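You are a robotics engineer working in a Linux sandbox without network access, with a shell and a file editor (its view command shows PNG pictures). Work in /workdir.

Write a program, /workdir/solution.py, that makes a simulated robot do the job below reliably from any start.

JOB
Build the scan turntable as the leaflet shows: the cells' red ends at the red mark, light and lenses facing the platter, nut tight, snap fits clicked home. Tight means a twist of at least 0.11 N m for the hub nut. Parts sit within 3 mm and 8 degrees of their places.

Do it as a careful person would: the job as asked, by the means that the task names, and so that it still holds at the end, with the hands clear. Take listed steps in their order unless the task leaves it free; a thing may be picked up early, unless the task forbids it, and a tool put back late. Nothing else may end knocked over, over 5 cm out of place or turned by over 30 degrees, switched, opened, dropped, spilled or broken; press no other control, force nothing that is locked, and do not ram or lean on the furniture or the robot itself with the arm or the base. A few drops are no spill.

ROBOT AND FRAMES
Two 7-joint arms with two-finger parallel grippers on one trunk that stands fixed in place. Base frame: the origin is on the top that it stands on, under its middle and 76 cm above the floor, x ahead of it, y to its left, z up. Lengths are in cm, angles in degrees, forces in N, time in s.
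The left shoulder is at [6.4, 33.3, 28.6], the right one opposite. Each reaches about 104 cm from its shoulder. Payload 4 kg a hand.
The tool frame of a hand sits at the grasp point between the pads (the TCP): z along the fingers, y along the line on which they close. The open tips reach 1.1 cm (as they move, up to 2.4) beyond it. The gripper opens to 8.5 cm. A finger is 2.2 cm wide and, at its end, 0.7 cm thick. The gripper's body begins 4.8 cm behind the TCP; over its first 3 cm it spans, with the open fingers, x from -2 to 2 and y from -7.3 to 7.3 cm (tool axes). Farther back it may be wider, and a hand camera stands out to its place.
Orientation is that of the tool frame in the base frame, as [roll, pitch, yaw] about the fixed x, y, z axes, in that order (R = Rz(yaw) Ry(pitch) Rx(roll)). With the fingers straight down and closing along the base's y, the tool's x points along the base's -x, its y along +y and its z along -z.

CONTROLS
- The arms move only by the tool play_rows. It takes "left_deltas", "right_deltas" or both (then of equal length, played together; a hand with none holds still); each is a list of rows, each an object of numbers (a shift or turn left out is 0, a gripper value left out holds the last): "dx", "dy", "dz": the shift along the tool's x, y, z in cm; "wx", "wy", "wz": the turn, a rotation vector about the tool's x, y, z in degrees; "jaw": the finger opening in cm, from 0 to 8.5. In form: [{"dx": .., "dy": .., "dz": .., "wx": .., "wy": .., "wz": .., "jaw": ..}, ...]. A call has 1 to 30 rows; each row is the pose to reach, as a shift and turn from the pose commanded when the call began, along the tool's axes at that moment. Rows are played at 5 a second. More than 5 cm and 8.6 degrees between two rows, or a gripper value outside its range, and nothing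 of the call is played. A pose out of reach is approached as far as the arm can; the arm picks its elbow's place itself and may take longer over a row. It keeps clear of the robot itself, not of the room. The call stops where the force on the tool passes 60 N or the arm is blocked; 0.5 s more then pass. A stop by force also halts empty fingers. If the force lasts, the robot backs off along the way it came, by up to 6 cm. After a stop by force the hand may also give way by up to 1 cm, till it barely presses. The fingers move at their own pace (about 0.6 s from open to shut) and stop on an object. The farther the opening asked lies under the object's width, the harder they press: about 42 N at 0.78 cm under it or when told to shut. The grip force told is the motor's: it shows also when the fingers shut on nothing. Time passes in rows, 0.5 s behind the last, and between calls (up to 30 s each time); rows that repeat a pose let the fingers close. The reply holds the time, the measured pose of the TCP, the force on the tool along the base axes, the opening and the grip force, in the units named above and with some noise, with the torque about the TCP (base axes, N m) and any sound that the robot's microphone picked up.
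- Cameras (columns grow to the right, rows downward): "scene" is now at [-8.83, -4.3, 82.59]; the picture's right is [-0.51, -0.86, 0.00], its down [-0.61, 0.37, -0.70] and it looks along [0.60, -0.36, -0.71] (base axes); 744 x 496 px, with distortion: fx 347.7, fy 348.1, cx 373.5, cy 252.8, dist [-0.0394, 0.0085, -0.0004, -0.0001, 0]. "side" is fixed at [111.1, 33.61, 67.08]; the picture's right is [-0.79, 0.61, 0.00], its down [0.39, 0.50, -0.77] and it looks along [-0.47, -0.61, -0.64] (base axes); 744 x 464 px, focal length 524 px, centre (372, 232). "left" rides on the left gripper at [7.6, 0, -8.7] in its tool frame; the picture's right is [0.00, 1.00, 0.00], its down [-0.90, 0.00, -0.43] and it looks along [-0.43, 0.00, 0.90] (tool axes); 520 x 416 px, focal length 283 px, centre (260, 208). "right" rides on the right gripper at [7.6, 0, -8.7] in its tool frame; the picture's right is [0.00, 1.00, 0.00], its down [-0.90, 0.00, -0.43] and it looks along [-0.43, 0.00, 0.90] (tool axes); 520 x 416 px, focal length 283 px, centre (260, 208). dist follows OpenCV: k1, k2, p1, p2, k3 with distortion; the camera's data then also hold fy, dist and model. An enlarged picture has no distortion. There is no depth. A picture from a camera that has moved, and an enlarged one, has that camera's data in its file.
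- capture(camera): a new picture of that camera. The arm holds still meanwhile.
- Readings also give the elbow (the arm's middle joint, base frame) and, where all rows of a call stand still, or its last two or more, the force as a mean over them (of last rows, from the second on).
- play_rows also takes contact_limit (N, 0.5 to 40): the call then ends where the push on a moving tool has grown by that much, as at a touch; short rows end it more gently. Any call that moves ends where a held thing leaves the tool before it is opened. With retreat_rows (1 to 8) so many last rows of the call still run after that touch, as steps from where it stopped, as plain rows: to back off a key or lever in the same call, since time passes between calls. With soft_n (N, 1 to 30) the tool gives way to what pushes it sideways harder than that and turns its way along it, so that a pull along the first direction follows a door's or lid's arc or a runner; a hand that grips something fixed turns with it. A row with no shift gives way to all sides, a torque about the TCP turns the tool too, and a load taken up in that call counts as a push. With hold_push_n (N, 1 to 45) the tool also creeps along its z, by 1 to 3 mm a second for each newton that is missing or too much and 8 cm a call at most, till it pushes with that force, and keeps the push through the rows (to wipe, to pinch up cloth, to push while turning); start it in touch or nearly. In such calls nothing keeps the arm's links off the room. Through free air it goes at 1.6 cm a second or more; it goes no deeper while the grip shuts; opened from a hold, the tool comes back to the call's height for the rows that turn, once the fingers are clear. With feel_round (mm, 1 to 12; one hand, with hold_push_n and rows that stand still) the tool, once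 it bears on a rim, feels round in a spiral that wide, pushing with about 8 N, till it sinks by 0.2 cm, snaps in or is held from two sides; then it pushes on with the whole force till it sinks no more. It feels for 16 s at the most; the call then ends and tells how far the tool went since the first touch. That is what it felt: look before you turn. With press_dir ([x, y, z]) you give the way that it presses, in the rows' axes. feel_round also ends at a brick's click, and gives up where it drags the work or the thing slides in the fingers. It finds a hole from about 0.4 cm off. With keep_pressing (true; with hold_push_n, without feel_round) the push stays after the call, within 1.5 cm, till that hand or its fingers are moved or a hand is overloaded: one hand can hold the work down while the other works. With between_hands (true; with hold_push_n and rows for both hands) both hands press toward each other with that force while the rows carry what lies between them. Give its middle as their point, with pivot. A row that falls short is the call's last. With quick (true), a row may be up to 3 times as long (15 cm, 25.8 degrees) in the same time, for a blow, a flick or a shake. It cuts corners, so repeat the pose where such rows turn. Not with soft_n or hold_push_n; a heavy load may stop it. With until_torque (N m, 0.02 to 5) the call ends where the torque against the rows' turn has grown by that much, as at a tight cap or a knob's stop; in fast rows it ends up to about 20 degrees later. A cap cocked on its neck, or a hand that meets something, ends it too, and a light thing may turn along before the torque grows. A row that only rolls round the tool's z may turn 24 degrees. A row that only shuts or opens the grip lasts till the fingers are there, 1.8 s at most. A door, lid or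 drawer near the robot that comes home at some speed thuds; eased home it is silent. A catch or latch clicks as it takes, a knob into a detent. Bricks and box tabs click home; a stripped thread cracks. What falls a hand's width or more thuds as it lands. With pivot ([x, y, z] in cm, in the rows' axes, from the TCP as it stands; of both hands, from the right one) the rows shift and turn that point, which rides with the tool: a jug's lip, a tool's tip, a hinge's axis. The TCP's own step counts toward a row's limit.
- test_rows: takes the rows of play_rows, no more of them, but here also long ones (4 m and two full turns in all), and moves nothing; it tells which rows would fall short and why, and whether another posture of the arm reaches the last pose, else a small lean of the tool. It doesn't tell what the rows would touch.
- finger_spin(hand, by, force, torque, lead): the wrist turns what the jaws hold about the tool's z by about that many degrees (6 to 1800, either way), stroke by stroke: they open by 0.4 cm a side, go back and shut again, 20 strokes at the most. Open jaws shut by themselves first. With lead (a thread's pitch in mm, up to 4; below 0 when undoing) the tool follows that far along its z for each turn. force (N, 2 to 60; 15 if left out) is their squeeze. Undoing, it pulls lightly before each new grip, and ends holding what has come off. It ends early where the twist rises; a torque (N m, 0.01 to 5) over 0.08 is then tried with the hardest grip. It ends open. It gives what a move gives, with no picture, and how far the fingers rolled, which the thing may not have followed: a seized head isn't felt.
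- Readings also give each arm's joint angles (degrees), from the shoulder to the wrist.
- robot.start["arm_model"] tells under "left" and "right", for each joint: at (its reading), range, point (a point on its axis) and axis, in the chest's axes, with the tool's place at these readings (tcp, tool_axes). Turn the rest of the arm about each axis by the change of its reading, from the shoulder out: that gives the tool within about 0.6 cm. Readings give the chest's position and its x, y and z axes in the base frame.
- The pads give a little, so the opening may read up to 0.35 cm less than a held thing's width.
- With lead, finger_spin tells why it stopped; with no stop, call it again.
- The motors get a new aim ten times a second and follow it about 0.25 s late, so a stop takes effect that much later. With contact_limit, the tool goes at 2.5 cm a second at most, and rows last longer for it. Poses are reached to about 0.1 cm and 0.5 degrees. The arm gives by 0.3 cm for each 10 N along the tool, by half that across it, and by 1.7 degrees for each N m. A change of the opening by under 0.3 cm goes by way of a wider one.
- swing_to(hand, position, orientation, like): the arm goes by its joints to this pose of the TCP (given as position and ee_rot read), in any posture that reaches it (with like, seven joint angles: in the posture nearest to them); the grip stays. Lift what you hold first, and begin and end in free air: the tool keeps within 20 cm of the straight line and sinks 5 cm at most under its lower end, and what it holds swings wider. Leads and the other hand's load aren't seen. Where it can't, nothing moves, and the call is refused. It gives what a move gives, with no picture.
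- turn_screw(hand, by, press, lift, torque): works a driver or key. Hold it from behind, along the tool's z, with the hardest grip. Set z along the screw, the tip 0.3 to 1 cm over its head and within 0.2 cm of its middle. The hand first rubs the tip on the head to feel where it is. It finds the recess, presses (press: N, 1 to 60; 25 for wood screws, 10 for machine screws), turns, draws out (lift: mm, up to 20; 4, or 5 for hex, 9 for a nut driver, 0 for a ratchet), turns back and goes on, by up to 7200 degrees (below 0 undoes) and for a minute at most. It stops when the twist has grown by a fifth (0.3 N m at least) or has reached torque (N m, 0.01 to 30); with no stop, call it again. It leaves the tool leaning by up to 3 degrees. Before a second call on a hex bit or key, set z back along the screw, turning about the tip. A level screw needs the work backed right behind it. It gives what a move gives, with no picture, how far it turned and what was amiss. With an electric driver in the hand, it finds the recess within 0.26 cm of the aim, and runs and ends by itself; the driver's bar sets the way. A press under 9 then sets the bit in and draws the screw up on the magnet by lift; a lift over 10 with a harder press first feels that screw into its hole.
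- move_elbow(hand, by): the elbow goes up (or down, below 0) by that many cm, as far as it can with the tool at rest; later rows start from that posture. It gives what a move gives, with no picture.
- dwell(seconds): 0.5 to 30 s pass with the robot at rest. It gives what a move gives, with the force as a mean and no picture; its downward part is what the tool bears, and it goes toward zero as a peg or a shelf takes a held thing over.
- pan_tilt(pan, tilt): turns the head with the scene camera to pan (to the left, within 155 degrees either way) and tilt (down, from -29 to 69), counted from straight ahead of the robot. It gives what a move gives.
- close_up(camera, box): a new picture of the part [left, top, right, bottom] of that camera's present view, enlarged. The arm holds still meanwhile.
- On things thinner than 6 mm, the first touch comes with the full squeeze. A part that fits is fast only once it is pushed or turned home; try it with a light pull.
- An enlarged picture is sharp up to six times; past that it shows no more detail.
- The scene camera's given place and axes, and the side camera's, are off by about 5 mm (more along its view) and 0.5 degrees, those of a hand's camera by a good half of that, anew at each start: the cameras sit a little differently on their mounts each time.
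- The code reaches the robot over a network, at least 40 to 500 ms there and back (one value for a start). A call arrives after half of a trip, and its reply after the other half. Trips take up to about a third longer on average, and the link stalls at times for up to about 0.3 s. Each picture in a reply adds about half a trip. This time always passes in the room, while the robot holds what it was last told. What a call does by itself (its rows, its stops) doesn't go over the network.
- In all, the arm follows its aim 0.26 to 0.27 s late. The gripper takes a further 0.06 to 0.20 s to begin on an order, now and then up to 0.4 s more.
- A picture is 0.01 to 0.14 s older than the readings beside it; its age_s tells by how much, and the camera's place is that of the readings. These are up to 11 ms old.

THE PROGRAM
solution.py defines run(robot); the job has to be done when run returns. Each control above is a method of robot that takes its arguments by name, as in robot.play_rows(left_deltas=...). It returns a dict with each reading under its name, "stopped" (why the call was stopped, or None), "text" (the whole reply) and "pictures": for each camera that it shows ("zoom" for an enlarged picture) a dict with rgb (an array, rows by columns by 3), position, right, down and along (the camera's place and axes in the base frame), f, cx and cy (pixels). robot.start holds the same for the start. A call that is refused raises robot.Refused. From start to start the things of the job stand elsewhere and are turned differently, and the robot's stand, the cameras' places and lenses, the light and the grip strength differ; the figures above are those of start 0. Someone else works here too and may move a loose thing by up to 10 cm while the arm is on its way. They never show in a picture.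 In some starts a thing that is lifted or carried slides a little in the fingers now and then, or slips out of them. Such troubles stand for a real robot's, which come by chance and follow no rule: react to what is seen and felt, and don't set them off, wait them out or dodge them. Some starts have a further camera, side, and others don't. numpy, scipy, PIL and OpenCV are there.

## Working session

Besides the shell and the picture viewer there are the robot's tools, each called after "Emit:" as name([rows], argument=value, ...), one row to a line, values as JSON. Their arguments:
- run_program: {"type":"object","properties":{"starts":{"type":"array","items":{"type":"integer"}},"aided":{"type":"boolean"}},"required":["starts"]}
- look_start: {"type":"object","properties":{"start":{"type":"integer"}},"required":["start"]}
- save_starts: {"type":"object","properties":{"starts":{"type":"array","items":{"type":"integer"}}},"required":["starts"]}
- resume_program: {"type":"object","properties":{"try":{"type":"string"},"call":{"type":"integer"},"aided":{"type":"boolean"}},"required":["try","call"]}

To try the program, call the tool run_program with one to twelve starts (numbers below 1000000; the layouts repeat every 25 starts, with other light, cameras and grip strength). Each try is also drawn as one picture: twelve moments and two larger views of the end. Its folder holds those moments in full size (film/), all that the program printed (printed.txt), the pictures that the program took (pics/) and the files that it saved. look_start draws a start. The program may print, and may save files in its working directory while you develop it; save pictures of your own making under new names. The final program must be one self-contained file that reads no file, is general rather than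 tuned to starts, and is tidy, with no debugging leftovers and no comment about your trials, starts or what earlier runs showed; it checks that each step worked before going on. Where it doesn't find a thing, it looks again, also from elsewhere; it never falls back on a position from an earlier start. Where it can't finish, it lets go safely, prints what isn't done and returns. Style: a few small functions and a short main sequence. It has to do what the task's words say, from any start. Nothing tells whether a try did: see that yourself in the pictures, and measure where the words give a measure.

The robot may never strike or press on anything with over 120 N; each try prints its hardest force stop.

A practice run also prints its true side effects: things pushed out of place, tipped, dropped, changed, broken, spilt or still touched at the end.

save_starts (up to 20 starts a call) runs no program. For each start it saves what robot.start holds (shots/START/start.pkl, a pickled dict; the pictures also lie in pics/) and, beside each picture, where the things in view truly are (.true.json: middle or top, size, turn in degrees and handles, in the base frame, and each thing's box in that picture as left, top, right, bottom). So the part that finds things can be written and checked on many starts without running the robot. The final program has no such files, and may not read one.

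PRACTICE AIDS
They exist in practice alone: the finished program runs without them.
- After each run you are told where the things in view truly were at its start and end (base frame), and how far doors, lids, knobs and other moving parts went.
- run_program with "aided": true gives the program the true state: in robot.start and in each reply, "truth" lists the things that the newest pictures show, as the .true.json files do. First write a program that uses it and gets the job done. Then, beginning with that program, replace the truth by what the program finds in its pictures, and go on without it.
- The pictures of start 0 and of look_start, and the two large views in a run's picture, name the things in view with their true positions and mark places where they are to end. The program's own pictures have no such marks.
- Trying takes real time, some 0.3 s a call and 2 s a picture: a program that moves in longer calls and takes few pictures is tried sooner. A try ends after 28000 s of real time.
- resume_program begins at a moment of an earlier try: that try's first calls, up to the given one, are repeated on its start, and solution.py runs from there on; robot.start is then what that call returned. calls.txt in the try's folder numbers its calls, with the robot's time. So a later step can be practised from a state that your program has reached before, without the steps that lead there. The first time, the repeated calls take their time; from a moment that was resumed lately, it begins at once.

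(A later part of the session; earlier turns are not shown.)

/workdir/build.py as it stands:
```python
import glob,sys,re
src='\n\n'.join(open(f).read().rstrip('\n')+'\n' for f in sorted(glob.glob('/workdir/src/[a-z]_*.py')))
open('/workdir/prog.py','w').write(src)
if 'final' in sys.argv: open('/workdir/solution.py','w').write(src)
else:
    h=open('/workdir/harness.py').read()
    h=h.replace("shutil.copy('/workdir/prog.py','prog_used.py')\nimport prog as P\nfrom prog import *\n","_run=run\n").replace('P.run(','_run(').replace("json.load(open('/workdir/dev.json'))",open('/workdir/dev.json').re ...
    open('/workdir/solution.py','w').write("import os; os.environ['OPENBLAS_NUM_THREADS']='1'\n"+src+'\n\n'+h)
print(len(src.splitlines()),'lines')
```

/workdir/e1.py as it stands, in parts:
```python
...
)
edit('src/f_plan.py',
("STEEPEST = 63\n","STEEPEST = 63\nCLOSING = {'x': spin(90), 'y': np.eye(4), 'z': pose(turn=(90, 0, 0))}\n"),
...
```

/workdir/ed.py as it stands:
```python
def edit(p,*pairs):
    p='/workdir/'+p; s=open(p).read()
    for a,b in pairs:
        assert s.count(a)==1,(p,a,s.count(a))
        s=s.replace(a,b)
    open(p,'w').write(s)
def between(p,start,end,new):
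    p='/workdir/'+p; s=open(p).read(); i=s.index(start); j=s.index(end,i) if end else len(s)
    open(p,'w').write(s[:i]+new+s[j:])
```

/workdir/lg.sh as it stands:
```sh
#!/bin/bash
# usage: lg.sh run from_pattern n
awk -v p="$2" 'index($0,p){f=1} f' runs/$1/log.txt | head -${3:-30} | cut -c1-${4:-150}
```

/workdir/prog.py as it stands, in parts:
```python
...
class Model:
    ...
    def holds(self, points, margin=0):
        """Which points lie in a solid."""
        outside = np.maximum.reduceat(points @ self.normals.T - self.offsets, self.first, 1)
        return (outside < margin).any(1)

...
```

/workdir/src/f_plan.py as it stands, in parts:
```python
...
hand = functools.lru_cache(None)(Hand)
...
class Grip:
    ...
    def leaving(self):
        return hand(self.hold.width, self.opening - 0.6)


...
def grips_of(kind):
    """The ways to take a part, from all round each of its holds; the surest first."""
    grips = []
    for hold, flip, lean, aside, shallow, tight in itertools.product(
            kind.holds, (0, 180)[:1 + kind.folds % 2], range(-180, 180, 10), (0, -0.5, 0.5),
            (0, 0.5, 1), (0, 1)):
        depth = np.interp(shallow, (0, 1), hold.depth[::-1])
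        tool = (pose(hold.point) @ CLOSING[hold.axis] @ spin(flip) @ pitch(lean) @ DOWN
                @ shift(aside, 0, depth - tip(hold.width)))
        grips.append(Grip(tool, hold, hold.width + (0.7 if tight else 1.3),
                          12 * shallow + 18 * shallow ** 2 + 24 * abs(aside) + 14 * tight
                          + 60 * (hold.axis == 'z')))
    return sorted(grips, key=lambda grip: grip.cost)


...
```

```bash
cd /workdir && python - <<'E'
from ed import *
edit('src/f_plan.py',("return hand(self.hold.width, self.opening - 0.6)","return hand(self.hold.width, self.opening - 0.9)"))
E
python build.py && time python t12.py
```

```text
1900 lines
(0, 'control card') {'w1.6 c0 t0': 24}
(1, 'cell') {'w1.38 c0 t0': 24}
('touch', 'cell', 'cell') {'[0. 0.] t0 y0.7': 12, '[0. 0.] t0 y0.5': 4}
(2, 'cell') {'w1.38 c14 t0': 24}
(3, 'cover') {'w1.24 c0 t0': 24}
('touch', 'cover', 'cover') {'[0. 1.] t0 y0.7': 8}
(4, 'knob') {'w2.2 c0 t0': 24}
('touch', 'knob', 'knob') {'[0. 0.] t0 y0.7': 8}
(5, 'motor') {'w3.2 c0 t0': 4, 'w4.4 c0 t0': 20}
('touch', 'motor', 'motor') {'[0. 0.] t0 y0.7': 8}
(6, 'drive wheel') {'w2.4 c0 t0': 24}
('touch', 'drive wheel', 'drive wheel') {'[0. 0.] t0 y0.7': 8}
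('touch', 'drive wheel', 'cell') {'none': 16}
('touch', 'drive wheel', 'cover') {'[0. 1.] t0 y0.7': 8}
('touch', 'drive wheel', 'knob') {'[0. 0.] t0 y0.7': 8}
('touch', 'drive wheel', 'motor') {'[0. 3.] t0 y1.0': 8}
(7, 'bush') {'w2.6 c0 t0': 24}
(8, 'roller') {'w2.17 c0 t0': 24}
(9, 'roller') {'w2.17 c0 t0': 24}
(10, 'roller') {'w2.17 c0 t0': 20, 'w2.17 c0 t15': 1, 'w2.17 c10 t0': 2, 'w2.17 c0 t8': 1}
(11, 'platter') {'w5 c0 t0': 24}
(12, 'nut') {'w2.36 c0 t0': 24}
(13, 'stage') {'w5 c0 t0': 24}
('touch', 'stage', 'stage') {'[0. 0.] t0 y0.5': 4, '[0. 0.] t0 y0.9': 4}
(14, 'mast') {'w1.98 c0 t0': 24}
('touch', 'mast', 'mast') {'[0. 0.] t0 y0.5': 4, '[0. 0.] t0 y1.0': 4}
(15, 'light') {'w4.8 c12 t0': 24}
('touch', 'light', 'light') {'[0. 0.] t0 y0.0': 4, '[0. 0.] t0 y1.0': 4}
(16, 'camera head') {'w3.8 c0 t0': 21, 'w5.38 c0 t0': 3}
('touch', 'camera head', 'camera head') {'[0. 0.] t0 y0.5': 4, '[0. 0.] t0 y1.0': 4}
('touch', 'camera head', 'cell') {'none': 16}
('touch', 'camera head', 'cover') {'[0. 1.] t0 y0.7': 8}
('touch', 'camera head', 'knob') {'[0. 0.] t0 y0.7': 8}
('touch', 'camera head', 'motor') {'[0. 3.] t0 y1.0': 6, '[0. 3.] t15 y1.0': 2}
('touch', 'camera head', 'drive wheel') {'[0. 0.] t0 y0.7': 8}
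('touch', 'camera head', 'stage') {'[0. 0.] t0 y0.5': 8}
('touch', 'camera head', 'mast') {'none': 8}
('touch', 'camera head', 'light') {'none': 8}
real	1m4.308s
user	1m3.109s
sys	0m1.040s
```

```bash
cd /workdir && for r in runs/029_* runs/030_*; do echo -n "$r: "; awk '/== /{p=$NF} /grip w/{printf "%s:%s/%s/%s ", p, $5, $9, $11}' $r/log.txt | tr ' ' '\n' | grep -E '^(motor|head|light|mast|card)' | tr '\n' ' '; echo; done
```

```text
runs/029_start27: card:1.6/0/0->0 motor:4.4/0/0->0 mast:1.98/0/0->0 light:4.8/10/34->30 head:5.38/0/30->30 head:5.38/10/41->0 
runs/029_start28: card:1.6/0/0->0 motor:3.2/0/0->0 mast:1.98/0/0->0 light:4.8/10/28->30 light:4.8/12/4->0 head:5.38/0/20->20 
runs/029_start30: card:1.6/0/0->0 motor:4.4/0/0->0 mast:1.98/0/40->40 mast:1.98/0/0->0 light:1.87/12/35->50 light:4.8/12/2->0 head:3.8/0/20->20 
runs/029_start31: card:1.6/10/20->20 motor:4.4/22/30->30 mast:1.98/0/20->20 light:4.8/12/4->0 head:3.8/0/0->0 
runs/029_start33: card:1.6/22/30->30 motor:3.2/22/10->10 mast:1.98/22/40->50 mast:1.98/0/0->0 light:4.8/12/3->0 head:3.8/0/1->0 
runs/029_start35: card:1.6/0/0->0 motor:4.4/0/0->0 mast:1.98/12/20->20 light:1.87/10/40->40 light:4.8/12/2->0 head:5.38/0/0->0 
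runs/029_start38: card:1.6/0/0->0 motor:3.2/0/15->30 motor:4.4/0/0->0 mast:1.98/0/0->0 light:1.87/10/30->30 light:4.8/12/0->0 head:5.38/0/50->50 head:3.8/0/0->0 
runs/029_start39: card:1.6/0/0->0 motor:4.4/0/0->0 mast:1.98/0/50->50 mast:1.98/0/0->0 light:4.8/10/24->20 head:3.8/0/1->0 
runs/030_start118: card:1.6/0/0->0 motor:4.4/0/0->0 mast:1.98/0/0->0 light:4.8/22/23->20 head:3.8/0/29->30 
runs/030_start40: card:1.6/0/0->0 motor:4.4/0/0->0 mast:1.98/0/30->30 light:4.8/30/60->60 light:4.8/42/3->0 head:3.8/0/40->40 head:3.8/0/1->0 
runs/030_start41: card:1.6/10/20->20 card:1.6/0/0->0 motor:3.2/10/10->10 mast:1.98/0/0->0 light:4.8/22/13->0 light:4.8/12/2->0 head:3.8/0/2->0 
runs/030_start42: card:1.6/0/0->0 motor:3.2/0/2->0 mast:1.98/42/50->50 mast:1.98/22/30->60 mast:1.98/0/0->0 light:1.87/10/30->30 light:4.8/12/4->0 head:3.8/0/49->50 head:5.38/0/0->0 
runs/030_start46: card:1.6/12/35->40 card:1.6/0/0->0 motor:3.2/0/0->0 motor:3.2/0/0->0 motor:4.4/0/0->0 mast:1.98/0/0->0 light:4.8/12/4->0 head:5.38/0/1->0 
runs/030_start47: card:1.6/0/10->10 card:1.6/0/0->0 motor:4.4/0/0->0 mast:1.98/10/20->20 light:4.8/12/4->0 head:5.38/30/51->40 head:3.8/0/0->0 
runs/030_start48: card:1.6/0/0->0 motor:3.2/0/0->0 motor:4.4/0/0->0 mast:1.98/12/20->20 mast:1.98/42/45->50 mast:1.98/0/0->0 light:4.8/26/30->30 light:4.8/12/4->0 light:1.87/0/1->0 light:4.8/12/3->0 head:5.38/0/10->10 
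runs/030_start61: card:1.6/0/0->0 motor:3.2/10/7->10 motor:4.4/0/0->0 mast:1.98/0/0->0 light:1.87/10/40->40 light:4.8/12/3->0 head:3.8/0/59->60 head:3.8/0/0->0 
runs/030_start62: card:1.6/10/20->20 motor:4.4/0/0->0 
runs/030_start69: card:1.6/10/20->20 motor:4.4/0/0->0 mast:1.98/0/0->0 light:1.87/22/50->50 light:4.8/12/0->0 head:3.8/0/28->40 head:5.38/0/0->0 
```

```bash
cd /workdir && python - <<'E'
from ed import *
edit('src/f_plan.py',("+ 60 * (hold.axis == 'z')))","+ 3 * (hold is not kind.holds[0]) + 60 * (hold.axis == 'z')))"))
E
python build.py && python lint.py
```

```text
1900 lines
BIG match 29
```

Emit:
run_program(starts=[50,51,54,57,59,70], aided=true)

```text
start 50: the program ran to its end; ended at 1505 s after 698 calls; force stops 0; side effects: none; picture: runs/032_start50/film.png
truly, at the start (base frame, cm): control card middle [34.2, -35.4, 2.6], turned -93.0 degrees; support roller middle [58.0, -39.6, 2.1], turned 45.0 degrees; support roller middle [62.2, -35.4, 2.1], turned 45.0 degrees; support roller middle [66.5, -31.1, 2.1], turned 45.0 degrees; thrust bush middle [46.9, -10.3, 0.5], turned 147.0 degrees; dotted platter middle [63.9, -2.8, 2.0], turned -136.0 degrees; gear motor middle [40.4, -51.7, 2.4], turned 103.0 degrees; drive wheel middle [38.0, -63.2, 1.8], turned 34.0 degrees; battery cell middle [52.2, -45.0, 1.6], turned 45.0 degrees; battery cell middle [49.2, -43.5, 1.9], turned 45.0 degrees; battery cover middle [25.8, -54.5, 2.2], turned 55.0 degrees; speed knob middle [30.0, -25.2, 0.9], turned 80.0 degrees; hub nut middle [76.8, -26.5, 1.9], turned 152.0 degrees; prop stage middle [79.3, -10.5, 2.6], turned -37.0 degrees; camera mast middle [90.4, 3.6, 6.7], turned -110.0 degrees; fill light middle [80.9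, 2.5, 1.9], turned -39.0 degrees
truly, at the end (base frame, cm): control card middle [45.8, -34.9, 4.2], turned 45.0 degrees; support roller middle [54.7, -26.9, 3.3], turned -75.0 degrees; support roller middle [48.8, -21.1, 3.3], turned 165.0 degrees; support roller middle [56.7, -18.9, 3.3], turned 45.0 degrees; thrust bush middle [53.4, -22.4, 3.9], turned -158.0 degrees; dotted platter middle [53.5, -22.3, 5.5], turned -150.0 degrees; gear motor middle [47.9, -27.8, 3.6], turned -135.0 degrees; drive wheel middle [47.9, -27.8, 4.9], turned 73.0 degrees; battery cell middle [40.5, -29.5, 3.1], turned 45.0 degrees; battery cell middle [42.8, -31.8, 3.1], turned 45.0 degrees; battery cover middle [43.3, -32.3, 5.0], turned 45.0 degrees; speed knob middle [45.8, -34.9, 5.6], turned 73.0 degrees; hub nut middle [53.4, -22.3, 7.7], turned 163.0 degrees; prop stage middle [53.5, -22.3, 7.6], turned -41.0 degrees; camera mast middle [59.2, -16.5, 8.8], turned 45.0 degrees; fill light middle [58.3, -17.4, 11.3], turned 45.0 degrees
The turntable is built.

start 51: the program ran to its end; ended at 1517 s after 683 calls; force stops 0; side effects: none; picture: runs/032_start51/film.png
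truly, at the start (base frame, cm): control card middle [37.9, -60.4, 2.6], turned 121.0 degrees; support roller middle [58.0, -39.6, 2.1], turned 45.0 degrees; support roller middle [62.2, -35.4, 2.1], turned 45.0 degrees; support roller middle [66.5, -31.1, 2.1], turned 45.0 degrees; thrust bush middle [61.4, -29.6, 1.4], turned 144.0 degrees; dotted platter middle [68.3, -4.0, 2.0], turned 21.0 degrees; gear motor middle [39.0, -50.8, 2.4], turned -91.0 degrees; drive wheel middle [21.1, -51.4, 1.8], turned 24.0 degrees; battery cell middle [47.9, -52.1, 1.6], turned -85.0 degrees; battery cell middle [49.2, -43.5, 1.9], turned 45.0 degrees; battery cover middle [33.4, -24.8, 1.9], turned 138.0 degrees; speed knob middle [30.0, -35.6, 1.8], turned 69.0 degrees; hub nut middle [73.5, -19.6, 1.9], turned -64.0 degrees; prop stage middle [81.7, -19.9, 2.6], turned 155.0 degrees; camera mast middle [73.1, 9.6, 7.6], turned 76.0 degrees; fill light middle [83.3, -6.0, 1.9], turned -38.0 degrees
truly, at the end (base frame, cm): control card middle [45.9, -34.9, 4.2], turned -135.0 degrees; support roller middle [54.6, -26.8, 3.3], turned -75.0 degrees; support roller middle [48.7, -21.0, 3.3], turned 165.0 degrees; support roller middle [56.7, -18.9, 3.3], turned 45.0 degrees; thrust bush middle [53.4, -22.3, 3.9], turned 151.0 degrees; dotted platter middle [53.4, -22.2, 5.5], turned 11.0 degrees; gear motor middle [47.9, -27.7, 3.6], turned 45.0 degrees; drive wheel middle [47.9, -27.7, 4.9], turned 86.0 degrees; battery cell middle [40.5, -29.4, 3.1], turned 45.0 degrees; battery cell middle [42.8, -31.7, 3.1], turned 44.0 degrees; battery cover middle [43.3, -32.3, 5.0], turned 45.0 degrees; speed knob middle [45.9, -34.9, 5.6], turned 75.0 degrees; hub nut middle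 [53.4, -22.3, 7.7], turned -60.0 degrees; prop stage middle [53.4, -22.2, 7.6], turned 158.0 degrees; camera mast middle [59.2, -16.5, 8.8], turned 45.0 degrees; fill light middle [58.3, -17.4, 11.3], turned 45.0 degrees
The turntable is built.

start 54: the program ran to its end; ended at 1470 s after 726 calls; force stops 0; side effects: none; picture: runs/032_start54/film.png
truly, at the start (base frame, cm): control card middle [39.0, -40.4, 2.6], turned 104.0 degrees; support roller middle [58.0, -39.6, 2.1], turned 45.0 degrees; support roller middle [62.2, -35.4, 2.1], turned 45.0 degrees; support roller middle [66.5, -31.1, 2.1], turned 45.0 degrees; thrust bush middle [74.0, -13.9, 1.4], turned 75.0 degrees; dotted platter middle [63.4, 0.3, 2.0], turned 36.0 degrees; gear motor middle [22.8, -57.6, 2.3], turned -61.0 degrees; drive wheel middle [29.5, -53.7, 1.8], turned -173.0 degrees; battery cell middle [56.8, -45.9, 1.6], turned -84.0 degrees; battery cell middle [54.1, -38.1, 1.6], turned -130.0 degrees; battery cover middle [27.9, -34.7, 2.2], turned 107.0 degrees; speed knob middle [40.7, -57.0, 1.8], turned -5.0 degrees; hub nut middle [75.6, -20.2, 1.9], turned -85.0 degrees; prop stage middle [81.6, -14.7, 2.6], turned 49.0 degrees; camera mast middle [74.3, -6.0, 7.6], turned -160.0 degrees; fill light middle [85.9, -2.3, 1.9], turned 130.0 degrees
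truly, at the end (base frame, cm): control card middle [45.8, -34.9, 4.2], turned -135.0 degrees; support roller middle [54.6, -26.9, 3.3], turned -75.0 degrees; support roller middle [48.7, -21.1, 3.3], turned 165.0 degrees; support roller middle [56.8, -18.9, 3.3], turned 45.0 degrees; thrust bush middle [53.5, -22.3, 3.9], turned 124.0 degrees; dotted platter middle [53.5, -22.3, 5.5], turned 26.0 degrees; gear motor middle [47.9, -27.8, 3.6], turned 45.0 degrees; drive wheel middle [47.9, -27.8, 4.9], turned -121.0 degrees; battery cell middle [42.8, -31.8, 3.1], turned 45.0 degrees; battery cell middle [40.5, -29.5, 3.1], turned 45.0 degrees; battery cover middle [43.4, -32.3, 5.0], turned 45.0 degrees; speed knob middle [45.8, -34.9, 5.6], turned 23.0 degrees; hub nut middle [53.4, -22.3, 7.7], turned -78.0 degrees; prop stage middle [53.5, -22.3, 7.6], turned 47.0 degrees; camera mast middle [59.2, -16.5, 8.8], turned 45.0 degrees; fill light middle [58.3, -17.4, 11.3], turned 45.0 degrees
The turntable is built.

start 57: the program ran to its end; ended at 1472 s after 650 calls; force stops 0; side effects: none; picture: runs/032_start57/film.png
truly, at the start (base frame, cm): control card middle [40.4, -54.7, 2.6], turned 59.0 degrees; support roller middle [58.0, -39.6, 2.1], turned 45.0 degrees; support roller middle [62.2, -35.4, 2.1], turned 45.0 degrees; support roller middle [66.5, -31.1, 2.1], turned 45.0 degrees; thrust bush middle [74.6, -30.3, 1.1], turned -141.0 degrees; dotted platter middle [72.8, -7.8, 2.0], turned 114.0 degrees; gear motor middle [33.0, -25.5, 2.1], turned -153.0 degrees; drive wheel middle [37.5, -37.2, 1.8], turned 169.0 degrees; battery cell middle [52.7, -47.1, 1.9], turned 45.0 degrees; battery cell middle [49.2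, -43.5, 1.9], turned 45.0 degrees; battery cover middle [26.6, -44.1, 2.2], turned 110.0 degrees; speed knob middle [29.3, -62.4, 1.8], turned -115.0 degrees; hub nut middle [69.0, -21.5, 1.9], turned -50.0 degrees; prop stage middle [45.6, -8.1, 1.7], turned 88.0 degrees; camera mast middle [87.8, 6.0, 6.7], turned 110.0 degrees; fill light middle [82.0, -1.5, 1.9], turned 45.0 degrees
truly, at the end (base frame, cm): control card middle [45.9, -34.9, 4.2], turned -136.0 degrees; support roller middle [54.6, -26.8, 3.3], turned -75.0 degrees; support roller middle [56.8, -18.9, 3.3], turned -135.0 degrees; support roller middle [48.7, -21.0, 3.3], turned 165.0 degrees; thrust bush middle [53.4, -22.2, 3.9], turned -90.0 degrees; dotted platter middle [53.4, -22.2, 5.5], turned 106.0 degrees; gear motor middle [47.9, -27.7, 3.6], turned -135.0 degrees; drive wheel middle [47.9, -27.7, 4.9], turned 178.0 degrees; battery cell middle [40.5, -29.5, 3.1], turned 45.0 degrees; battery cell middle [42.8, -31.7, 3.1], turned 45.0 degrees; battery cover middle [43.3, -32.3, 5.0], turned 45.0 degrees; speed knob middle [45.9, -34.9, 5.6], turned -66.0 degrees; hub nut middle [53.4, -22.3, 7.7], turned -49.0 degrees; prop stage middle [53.4, -22.2, 7.6], turned 128.0 degrees; camera mast middle [59.2, -16.5, 8.8], turned 44.0 degrees; fill light middle [58.3, -17.3, 11.3], turned 45.0 degrees
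The turntable is built.

start 59: the program ran to its end; ended at 1468 s after 679 calls; force stops 0; side effects: none; picture: runs/032_start59/film.png
truly, at the start (base frame, cm): control card middle [37.4, -64.0, 2.6], turned -122.0 degrees; support roller middle [54.5, -43.2, 2.1], turned 45.0 degrees; support roller middle [58.7, -38.9, 2.1], turned 45.0 degrees; support roller middle [62.9, -34.7, 2.1], turned 45.0 degrees; thrust bush middle [52.9, -3.6, 0.5], turned -137.0 degrees; dotted platter middle [65.4, -8.1, 2.0], turned 45.0 degrees; gear motor middle [43.7, -58.0, 2.4], turned 46.0 degrees; drive wheel middle [18.7, -56.3, 1.8], turned 133.0 degrees; battery cell middle [47.2, -49.2, 1.6], turned -53.0 degrees; battery cell middle [49.9, -40.7, 1.6], turned -164.0 degrees; battery cover middle [18.8, -41.6, 2.2], turned -168.0 degrees; speed knob middle [33.0, -44.8, 1.8], turned -10.0 degrees; hub nut middle [65.2, -24.6, 1.9], turned -99.0 degrees; prop stage middle [56.6, 7.0, 1.7], turned -78.0 degrees; camera mast middle [68.2, 4.2, 7.6], turned -173.0 degrees; fill light middle [74.2, -4.4, 1.9], turned 42.0 degrees
truly, at the end (base frame, cm): control card middle [42.4, -38.5, 4.2], turned 45.0 degrees; support roller middle [51.2, -30.5, 3.3], turned -75.0 degrees; support roller middle [45.2, -24.6, 3.3], turned -15.0 degrees; support roller middle [53.3, -22.5, 3.3], turned 45.0 degrees; thrust bush middle [49.9, -25.8, 3.9], turned -105.0 degrees; dotted platter middle [49.9, -25.8, 5.5], turned 30.0 degrees; gear motor middle [44.4, -31.3, 3.6], turned 45.0 degrees; drive wheel middle [44.4, -31.3, 4.9], turned -163.0 degrees; battery cell middle [39.3, -35.3, 3.1], turned 45.0 degrees; battery cell middle [37.0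, -33.0, 3.1], turned 45.0 degrees; battery cover middle [39.8, -35.8, 5.0], turned 45.0 degrees; speed knob middle [42.4, -38.5, 5.6], turned 7.0 degrees; hub nut middle [49.9, -25.8, 7.7], turned -101.0 degrees; prop stage middle [49.9, -25.8, 7.6], turned -112.0 degrees; camera mast middle [55.7, -20.0, 8.8], turned 45.0 degrees; fill light middle [54.8, -20.9, 11.3], turned 45.0 degrees
platter: it slipped out of the fingers
camera head: it slipped out of the fingers
The turntable is built.

start 70: the program ran to its end; ended at 1503 s after 671 calls; force stops 0; side effects: none; picture: runs/032_start70/film.png
truly, at the start (base frame, cm): control card middle [42.6, -47.2, 2.6], turned -161.0 degrees; support roller middle [58.0, -39.6, 2.1], turned 45.0 degrees; support roller middle [62.2, -35.4, 2.1], turned 45.0 degrees; support roller middle [66.5, -31.1, 2.1], turned 45.0 degrees; thrust bush middle [49.7, -11.5, 1.4], turned -49.0 degrees; dotted platter middle [68.7, -3.1, 2.0], turned 60.0 degrees; gear motor middle [25.5, -61.6, 2.1], turned -19.0 degrees; drive wheel middle [26.5, -37.7, 1.8], turned 165.0 degrees; battery cell middle [52.7, -47.1, 1.9], turned 45.0 degrees; battery cell middle [50.9, -39.7, 1.6], turned -1.0 degrees; battery cover middle [26.8, -47.6, 2.2], turned 128.0 degrees; speed knob middle [21.9, -42.9, 1.8], turned 110.0 degrees; hub nut middle [67.9, -23.4, 1.9], turned 46.0 degrees; prop stage middle [78.5, -12.7, 2.6], turned -96.0 degrees; camera mast middle [48.3, -3.7, 6.7], turned -35.0 degrees; fill light middle [82.0, -1.5, 1.9], turned 45.0 degrees
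truly, at the end (base frame, cm): control card middle [45.9, -34.9, 4.2], turned -135.0 degrees; support roller middle [54.6, -26.8, 3.3], turned -75.0 degrees; support roller middle [56.8, -18.9, 3.3], turned 45.0 degrees; support roller middle [48.7, -21.0, 3.3], turned 165.0 degrees; thrust bush middle [53.4, -22.2, 3.9], turned 23.0 degrees; dotted platter middle [53.4, -22.2, 5.5], turned 42.0 degrees; gear motor middle [47.9, -27.7, 3.6], turned 45.0 degrees; drive wheel middle [47.9, -27.7, 4.9], turned -180.0 degrees; battery cell middle [40.5, -29.4, 3.1], turned 45.0 degrees; battery cell middle [42.8, -31.7, 3.1], turned 45.0 degrees; battery cover middle [43.3, -32.3, 5.0], turned 45.0 degrees; speed knob middle [45.9, -34.9, 5.6], turned 134.0 degrees; hub nut middle [53.4, -22.2, 7.7], turned 61.0 degrees; prop stage middle [53.4, -22.2, 7.6], turned -101.0 degrees; camera mast middle [59.2, -16.4, 8.8], turned 45.0 degrees; fill light middle [58.3, -17.3, 11.3], turned 46.0 degrees
The turntable is built.
```

```bash
cd /workdir; for r in runs/032_*; do echo "## $r"; grep -E 'SETBACK|leant|REFUSED|pop|thud|NOT SEEN|pressed|TEST' $r/log.txt | cut -c1-120; done
```

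```text
## runs/032_start50
[227 465s]   pressed knob 1
[293 586s]   pressed drive wheel 1
[293 586s]   TEST pull
[299 594s]       play_rows heard: pop
[313 620s]   pressed drive wheel 0
[318 628s]   pressed motor 1
## runs/032_start51
[218 463s]   pressed knob 1
[258 539s]   pressed motor 1
[296 613s]   pressed drive wheel 1
[296 613s]   TEST pull
[300 620s]       play_rows heard: pop
[315 646s]   pressed drive wheel 0
[319 654s]   pressed motor 1
## runs/032_start54
[236 457s]   pressed knob 1
[274 533s]   pressed motor 1
[318 606s]   pressed drive wheel 1
[318 606s]   TEST pull
[323 612s]       play_rows heard: pop
[339 638s]   pressed drive wheel 0
[343 645s]   pressed motor 1
## runs/032_start57
[194 425s]   pressed knob 1
[230 494s]   pressed motor 1
[264 559s]   pressed drive wheel 1
[264 559s]   TEST pull
## runs/032_start59
[211 432s]   pressed knob 1
[276 545s]   pressed drive wheel 1
[276 545s]   TEST pull
[280 551s]       play_rows heard: pop
[295 577s]   pressed drive wheel 0
[301 586s]   pressed motor 1
[424 804s]   SETBACK in move it slipped out of the fingers
[626 1361s]   SETBACK in move it slipped out of the fingers
## runs/032_start70
[225 470s]   pressed knob 1
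[254 528s]       play_rows heard: pop
[267 552s]   pressed motor 1
[303 620s]   pressed drive wheel 1
[303 620s]   TEST pull
[307 626s]       play_rows heard: pop
[322 654s]   pressed drive wheel 0
[326 661s]   pressed motor 1
```

```bash
cd /workdir && for s in 51 54 70; do ./lg.sh 032_start$s "== motor" 22 140; echo; done; ./lg.sh 032_start57 "== motor" 50 140
```

```text
[224 472s] == motor
[230 486s]   inspect motor at [-30.42 -10.05   0.29] upset 0.0 score 0.75 err [-0.06 -0.03  0.  ] moved 0.08
[230 486s]   grip w 4.4 open 5.7 cost 0 tilt 0->0 goal [-7.75  0.    0.  ] tool [0.   0.   2.91]
[238 500s]   in hand: seen-held [-0.07 -0.01  0.01] [-0.2   1.63 -0.2 ] score 0.73  [-0.02 -0.03  0.  ]
[238 500s]   picked opening 4.39 q [-25.  35.   5. 120.  -8.  25. -55.]
[242 508s]   in hand: seen-held [-0.07 -0.01  0.01] [-0.21  1.72 -0.27] score 0.72  [-0.03 -0.04 -0.03]
[244 513s]   sink over 0.10 aside [-0.04 -0.08] F [0.3 0.4 1.5]
[246 516s]   inserted [-0.01 -0.07  0.07] 0 F [-2.28 -0.16 10.3 ]
[254 529s]   base moved [-0.02 -0.02] [-0.02] 0.70
[254 529s]   inspect motor at [-7.73  0.05  1.52] upset 5.5 score 0.74 err [-0.06  0.12 -0.08] moved 0.19
[257 538s]       play_rows heard: snap
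[258 539s]   pressed motor 1
[264 548s]   base moved [0.01 0.01] [0.11] 0.68
[264 548s]   inspect motor at [-7.78  0.02  1.5 ] upset 0.0 score 0.74 err [-0.06 -0.03  0.  ] moved 0.18
[264 548s] DONE motor [-0.03  0.02  0.  ] 0.3deg cpu 82 real 791
[264 548s] == drive wheel
[271 564s]   inspect drive wheel at [-43.39   2.22  -0.35] upset 0.0 score 0.76 err [ 0.03  0.02 -0.04] moved 0.09
[271 564s]   grip w 2.4 open 3.7 cost 10 tilt 10->10 goal [-7.78  0.02  1.93] tool [-0.37  0.    2.92]
[277 574s]   in hand: seen-held [-0.06 -0.02 -0.04] [ 0.07  0.04 -0.01] score 0.70  [-0.01 -0.03 -0.04]
[277 574s]   picked opening 2.36 q [-48.  31.   5. 135.  -7.  25.   5.]
[280 585s]   in hand: seen-held [-0.06 -0.02 -0.04] [ 0.07  0.04 -0.01] score 0.76  [-0.06  0.01 -0.  ]
[284 591s]   sink over 0.03 aside [-0.02  0.02] F [ 0.6 -0.4 -0.1]

[242 465s] == motor
[249 480s]   inspect motor at [-46.64  -3.38   0.12] upset 19.8 score 0.55 err [-0.01  0.11 -0.07] moved 0.37
[249 480s]   grip w 4.4 open 5.7 cost 0 tilt 20->0 goal [-7.75 -0.    0.  ] tool [0.   0.   2.91]
[255 492s]   in hand: seen-held [-0.04 -0.01 -0.02] [ 0.03  1.77 -0.12] score 0.56  [ 0.01  0.02 -0.07]
[255 492s]   picked opening 4.39 q [-80.  36.  -8. 128. -27.  29.  38.]
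[258 504s]   in hand: seen-held [-0.04 -0.02 -0.03] [ 0.    1.79 -0.18] score 0.69  [-0.04  0.01 -0.07]
[260 507s]   sink over 0.03 aside [-0.02 -0.05] F [-0.4  1.   1.7]
[262 510s]   inserted [-0.03 -0.07 -0.02] 0 F [-2.8  -0.86 10.36]
[270 523s]   base moved [-0.03 -0.04] [0.02] 0.67
[270 523s]   inspect motor at [-7.77  0.02  1.46] upset 0.0 score 0.79 err [-0.01 -0.06 -0.04] moved 0.06
[273 532s]       play_rows heard: snap
[274 533s]   pressed motor 1
[280 541s]   base moved [0.01 0.  ] [-0.03] 0.70
[280 541s]   inspect motor at [-7.79  0.01  1.45] upset 0.0 score 0.81 err [-0.01  0.03 -0.05] moved 0.01
[280 541s] DONE motor [-0.04  0.01 -0.05] 0.1deg cpu 80 real 784
[280 541s] == drive wheel
[287 556s]   inspect drive wheel at [-39.08  -5.41  -0.35] upset 0.0 score 0.76 err [-0.03 -0.02 -0.04] moved 0.11
[287 556s]   grip w 2.4 open 3.7 cost 0 tilt 0->0 goal [-7.79  0.01  1.88] tool [0.   0.   2.65]
[293 565s]   in hand: seen-held [-0.01 -0.04  0.01] [ 0.2   0.16 -0.04] score 0.70  [-0.01  0.02 -0.04]
[293 565s]   picked opening 2.38 q [-42.  31.  -1. 131.   1.  18.  -2.]
[296 573s]   in hand: seen-held [-0.01 -0.04  0.01] [ 0.24  0.17 -0.04] score 0.77  [-0.04  0.06  0.02]
[301 579s]   sink over 0.69 aside [0.1  0.09] F [-0.6 -1.   0.6]

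[231 479s] == motor
[240 497s]   inspect motor at [-47.49  -8.21  -0.02] upset 14.6 score 0.58 err [ 0.    0.01 -0.01] moved 0.09
[240 497s]   grip w 4.4 open 5.7 cost 0 tilt 15->0 goal [-7.75  0.    0.  ] tool [0.   0.   2.91]
[246 508s]   in hand: seen-held [-0.06 -0.01 -0.01] [-0.69  1.68  0.38] score 0.57  [ 0.01 -0.02  0.  ]
[246 508s]   picked opening 4.40 q [-66.  37.   4. 121. -29.  33.  75.]
[249 519s]   in hand: seen-held [-0.06 -0.01 -0.02] [-0.75  1.71  0.3 ] score 0.68  [-0.04 -0.09 -0.02]
[251 523s]   sink over 0.11 aside [-0.04  0.07] F [ 0.6 -0.2  1.4]
[253 527s]       play_rows heard: snap
[253 527s]   inserted [-0.02  0.02  0.03] 1 F [-1.13 -1.94 10.25]
[254 528s]       play_rows heard: pop
[261 539s]   base moved [0.01 0.02] [0.03] 0.69
[261 539s]   inspect motor at [-7.79  0.06  1.46] upset 0.0 score 0.73 err [-0.08 -0.01 -0.04] moved 0.09
[266 551s]       play_rows heard: snap
[267 552s]   pressed motor 1
[273 562s]   base moved [0.01 0.  ] [0.01] 0.69
[273 562s]   inspect motor at [-7.78  0.03  1.47] upset 0.0 score 0.74 err [-0.04 -0.02 -0.03] moved 0.04
[273 562s] DONE motor [-0.03  0.03 -0.03] 1.0deg cpu 90 real 815
[273 562s] == drive wheel
[281 576s]   inspect drive wheel at [-29.92   8.04  -0.35] upset 0.0 score 0.73 err [ 0.02  0.03 -0.04] moved 0.46
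[281 576s]   grip w 2.4 open 3.7 cost 10 tilt 10->10 goal [-7.78  0.03  1.9 ] tool [-0.37  0.    2.92]
[287 587s]   in hand: seen-held [-0.05 -0.02 -0.03] [-0.09  0.18  0.01] score 0.70  [-0.01  0.04 -0.04]
[287 587s]   picked opening 2.39 q [ -5.  30.  11. 140. -14.  22.  16.]

[200 434s] == motor
[206 445s]   inspect motor at [-16.76  12.09   0.05] upset 16.4 score 0.63 err [-0.   -0.02  0.05] moved 0.15
[206 445s]   grip w 4.4 open 5.7 cost 10 tilt 15->10 goal [-7.75  0.   -0.  ] tool [-0.33  0.    3.13]
[212 458s]   in hand: seen-held [-0.01 -0.04 -0.04] [-0.53 -0.69  0.16] score 0.63  [ 0.01 -0.03 -0.04]
[212 458s]   picked opening 4.43 q [ 39.  32.   9. 136.  29.  19. -33.]
[214 464s]   in hand: seen-held [-0.01 -0.04 -0.07] [-0.59 -0.72  0.17] score 0.68  [ 0.06 -0.02 -0.04]
[216 468s]   sink over 0.15 aside [0.08 0.02] F [0.7 0.  0.7]
[218 471s]   inserted [ 0.08 -0.    0.1 ] 0 F [-2.68 -0.3  10.17]
[226 484s]   base moved [-0.01 -0.  ] [-0.01] 0.59
[226 484s]   inspect motor at [-7.7   0.09  1.43] upset 0.0 score 0.70 err [-0.03  0.05 -0.17] moved 0.20
[229 493s]       play_rows heard: snap
[230 494s]   pressed motor 1
[236 504s]   base moved [0.01 0.05] [0.1] 0.61
[236 504s]   inspect motor at [-7.79 -0.01  1.42] upset 0.0 score 0.78 err [-0.04 -0.05 -0.07] moved 0.10
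[236 504s] DONE motor [-0.04 -0.01 -0.08] 0.1deg cpu 106 real 739
[236 504s] == drive wheel
[242 516s]   inspect drive wheel at [-21.81   0.64  -0.34] upset 0.0 score 0.71 err [-0.03  0.01 -0.04] moved 0.07
[242 516s]   grip w 2.4 open 3.7 cost 0 tilt 0->0 goal [-7.79 -0.01  1.85] tool [0.   0.   2.65]
[248 528s]   in hand: seen-held [-0.05 -0.02 -0.03] [-0.04  0.24 -0.02] score 0.72  [-0.05  0.01 -0.04]
[248 528s]   picked opening 2.35 q [ -7.  32.   1. 130.  -1.  18.   6.]
[250 533s]   in hand: seen-held [-0.05 -0.02 -0.03] [-0.04  0.27 -0.02] score 0.74  [-0.1   0.03 -0.06]
[252 537s]   sink over -0.12 aside [-0.01 -0.06] F [-0.2 -1.1  0. ]
[252 537s]   inserted [-0.01 -0.05  0.28] 0 F [-0.2 -1.1  0. ]
[260 548s]   base moved [ 0.   -0.03] [-0.02] 0.64
[260 548s]   inspect drive wheel at [-7.79  0.    2.9 ] upset 0.0 score 0.76 err [-0.02  0.04 -0.  ] moved 0.09
[263 558s]       play_rows heard: snap
[264 559s]   pressed drive wheel 1
[264 559s]   TEST pull
[277 579s]   base moved [0.01 0.03] [0.06] 0.63
[277 579s]   inspect drive wheel at [-7.76  0.01  2.79] upset 0.0 score 0.76 err [-0.02 -0.02 -0.01] moved 0.12
[277 579s] DONE drive wheel [0.03 0.02 0.08] 0.0deg cpu 110 real 817
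[277 579s] == bush
[284 595s]   inspect bush at [  9.32 -20.73  -1.02] upset 29.9 score 0.66 err [ 0.03 -0.02 -0.02] moved 0.32
[284 595s]   grip w 2.6 open 3.9 cost 10 tilt 14->20 goal [0.   0.   1.33] tool [0.75 0.   2.66]
[290 605s]   in hand: seen-held [-0.02 -0.01 -0.03] [ 0.07 -0.05  0.02] score 0.57  [ 0.01 -0.03 -0.03]
[290 605s]   picked opening 2.60 q [ -3.  72.   3.  34. -16.  78. -16.]
[292 612s]   in hand: seen-held [-0.02 -0.01 -0.03] [ 0.07 -0.04  0.02] score 0.63  [-0.03 -0.02  0.07]
[295 622s]   sink over 0.09 aside [-0.01 -0.05] F [ 0.4  0.1 -1.6]
[295 622s]   inserted [-0.01 -0.04  0.09] 0 F [ 0.4  0.1 -1.6]
[303 635s]   base moved [-0.08 -0.02] [-0.05] 0.64
[303 635s]   inspect bush at [ 0.1  -0.03  1.87] upset 0.0 score 0.73 err [0.03 0.04 0.07] moved 0.06
[303 635s] DONE bush [ 0.1  -0.03  0.04] 0.0deg cpu 113 real 878
[303 635s] == roller
[309 648s]   inspect roller at [ -2.92 -15.51  -0.12] upset 0.0 score 0.59 err [ 0.02  0.04 -0.12] moved 0.25
[309 648s]   grip w 2.17 open 3.5 cost 0 tilt 0->0 goal [4.81 0.   1.2 ] tool [1.91 0.   0.  ]
[317 662s]   in hand: seen-held [-0.06 -0.02 -0.05] [-0.01  0.25 -0.15] score 0.46  [ 0.01 -0.04 -0.22]
[317 662s]   picked opening 2.20 q [   4.   51.   12.   81.  -13.   50. -124.]
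[322 672s]   in hand: seen-held [-0.06 -0.02 -0.08] [-0.01  0.27 -0.16] score 0.61  [-0.01 -0.03 -0.14]
[324 678s]   sink over -0.02 aside [0.01 0.03] F [ 0.  -0.1 -1.3]
[324 678s]   inserted [ 0.01  0.03 -0.02] 0 F [ 0.  -0.1 -1.3]
```

View /workdir/runs/032_start59/film.png

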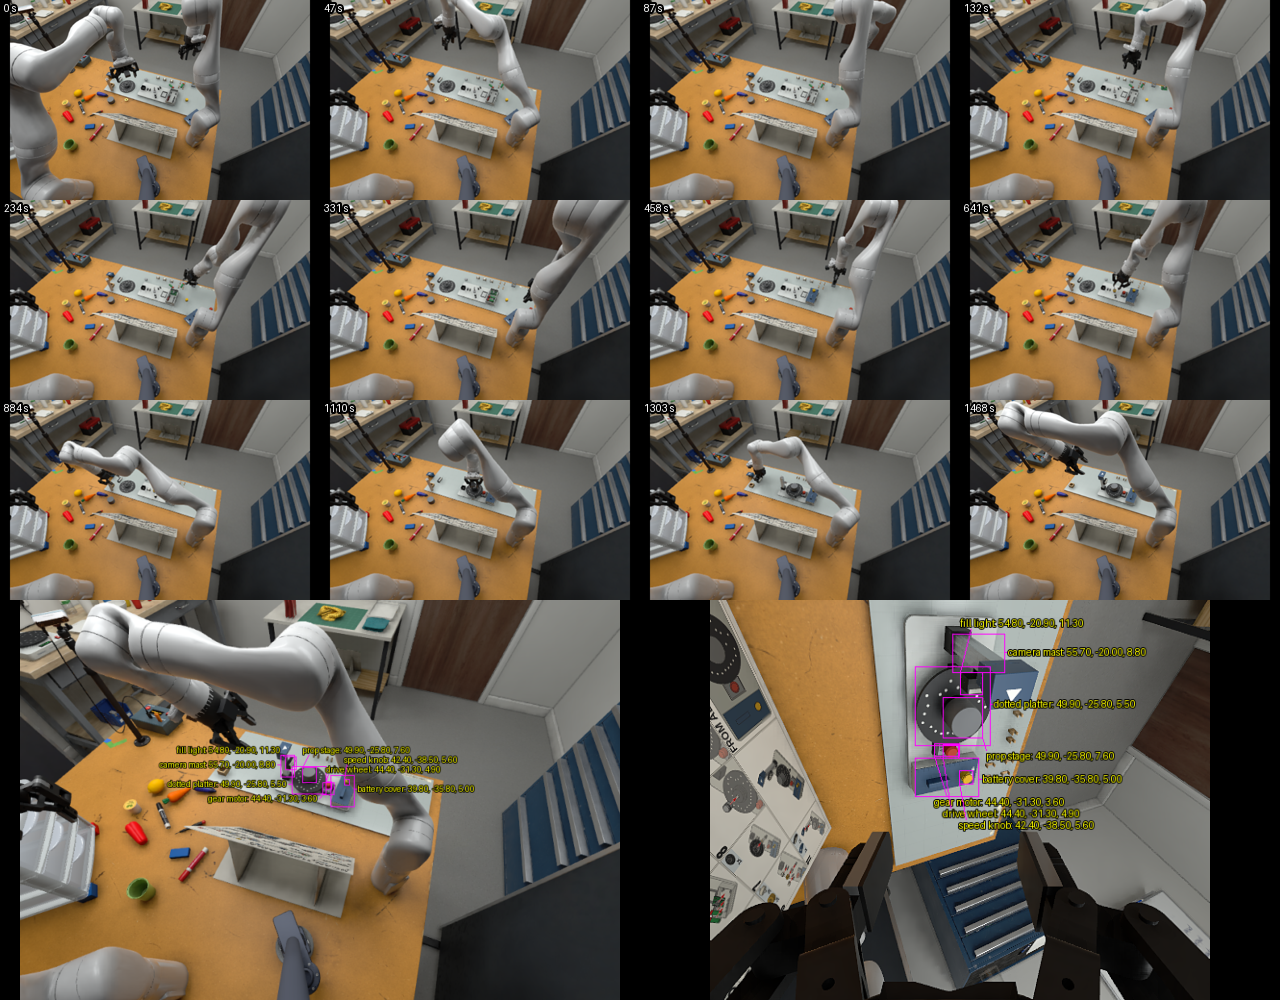

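View /workdir/runs/032_start59/end.png

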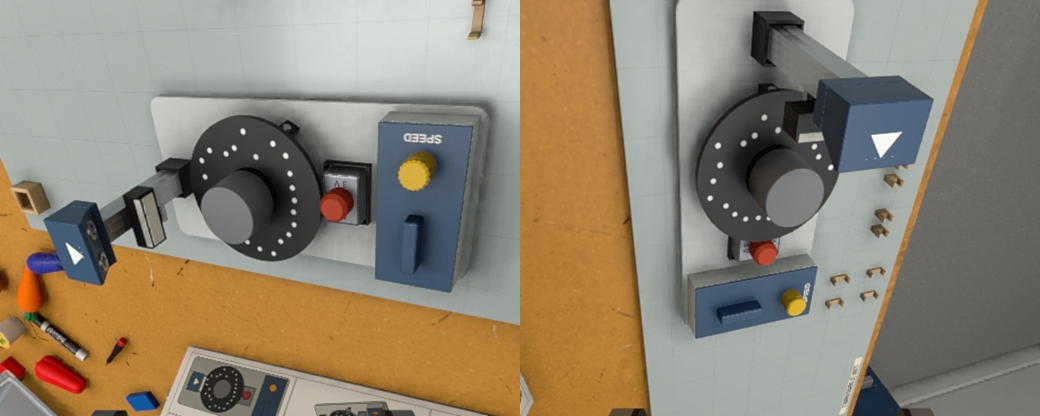

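```bash
cd /workdir && echo '{}' > dev.json && python build.py && cp -r src src_032
```

```text
1900 lines
```

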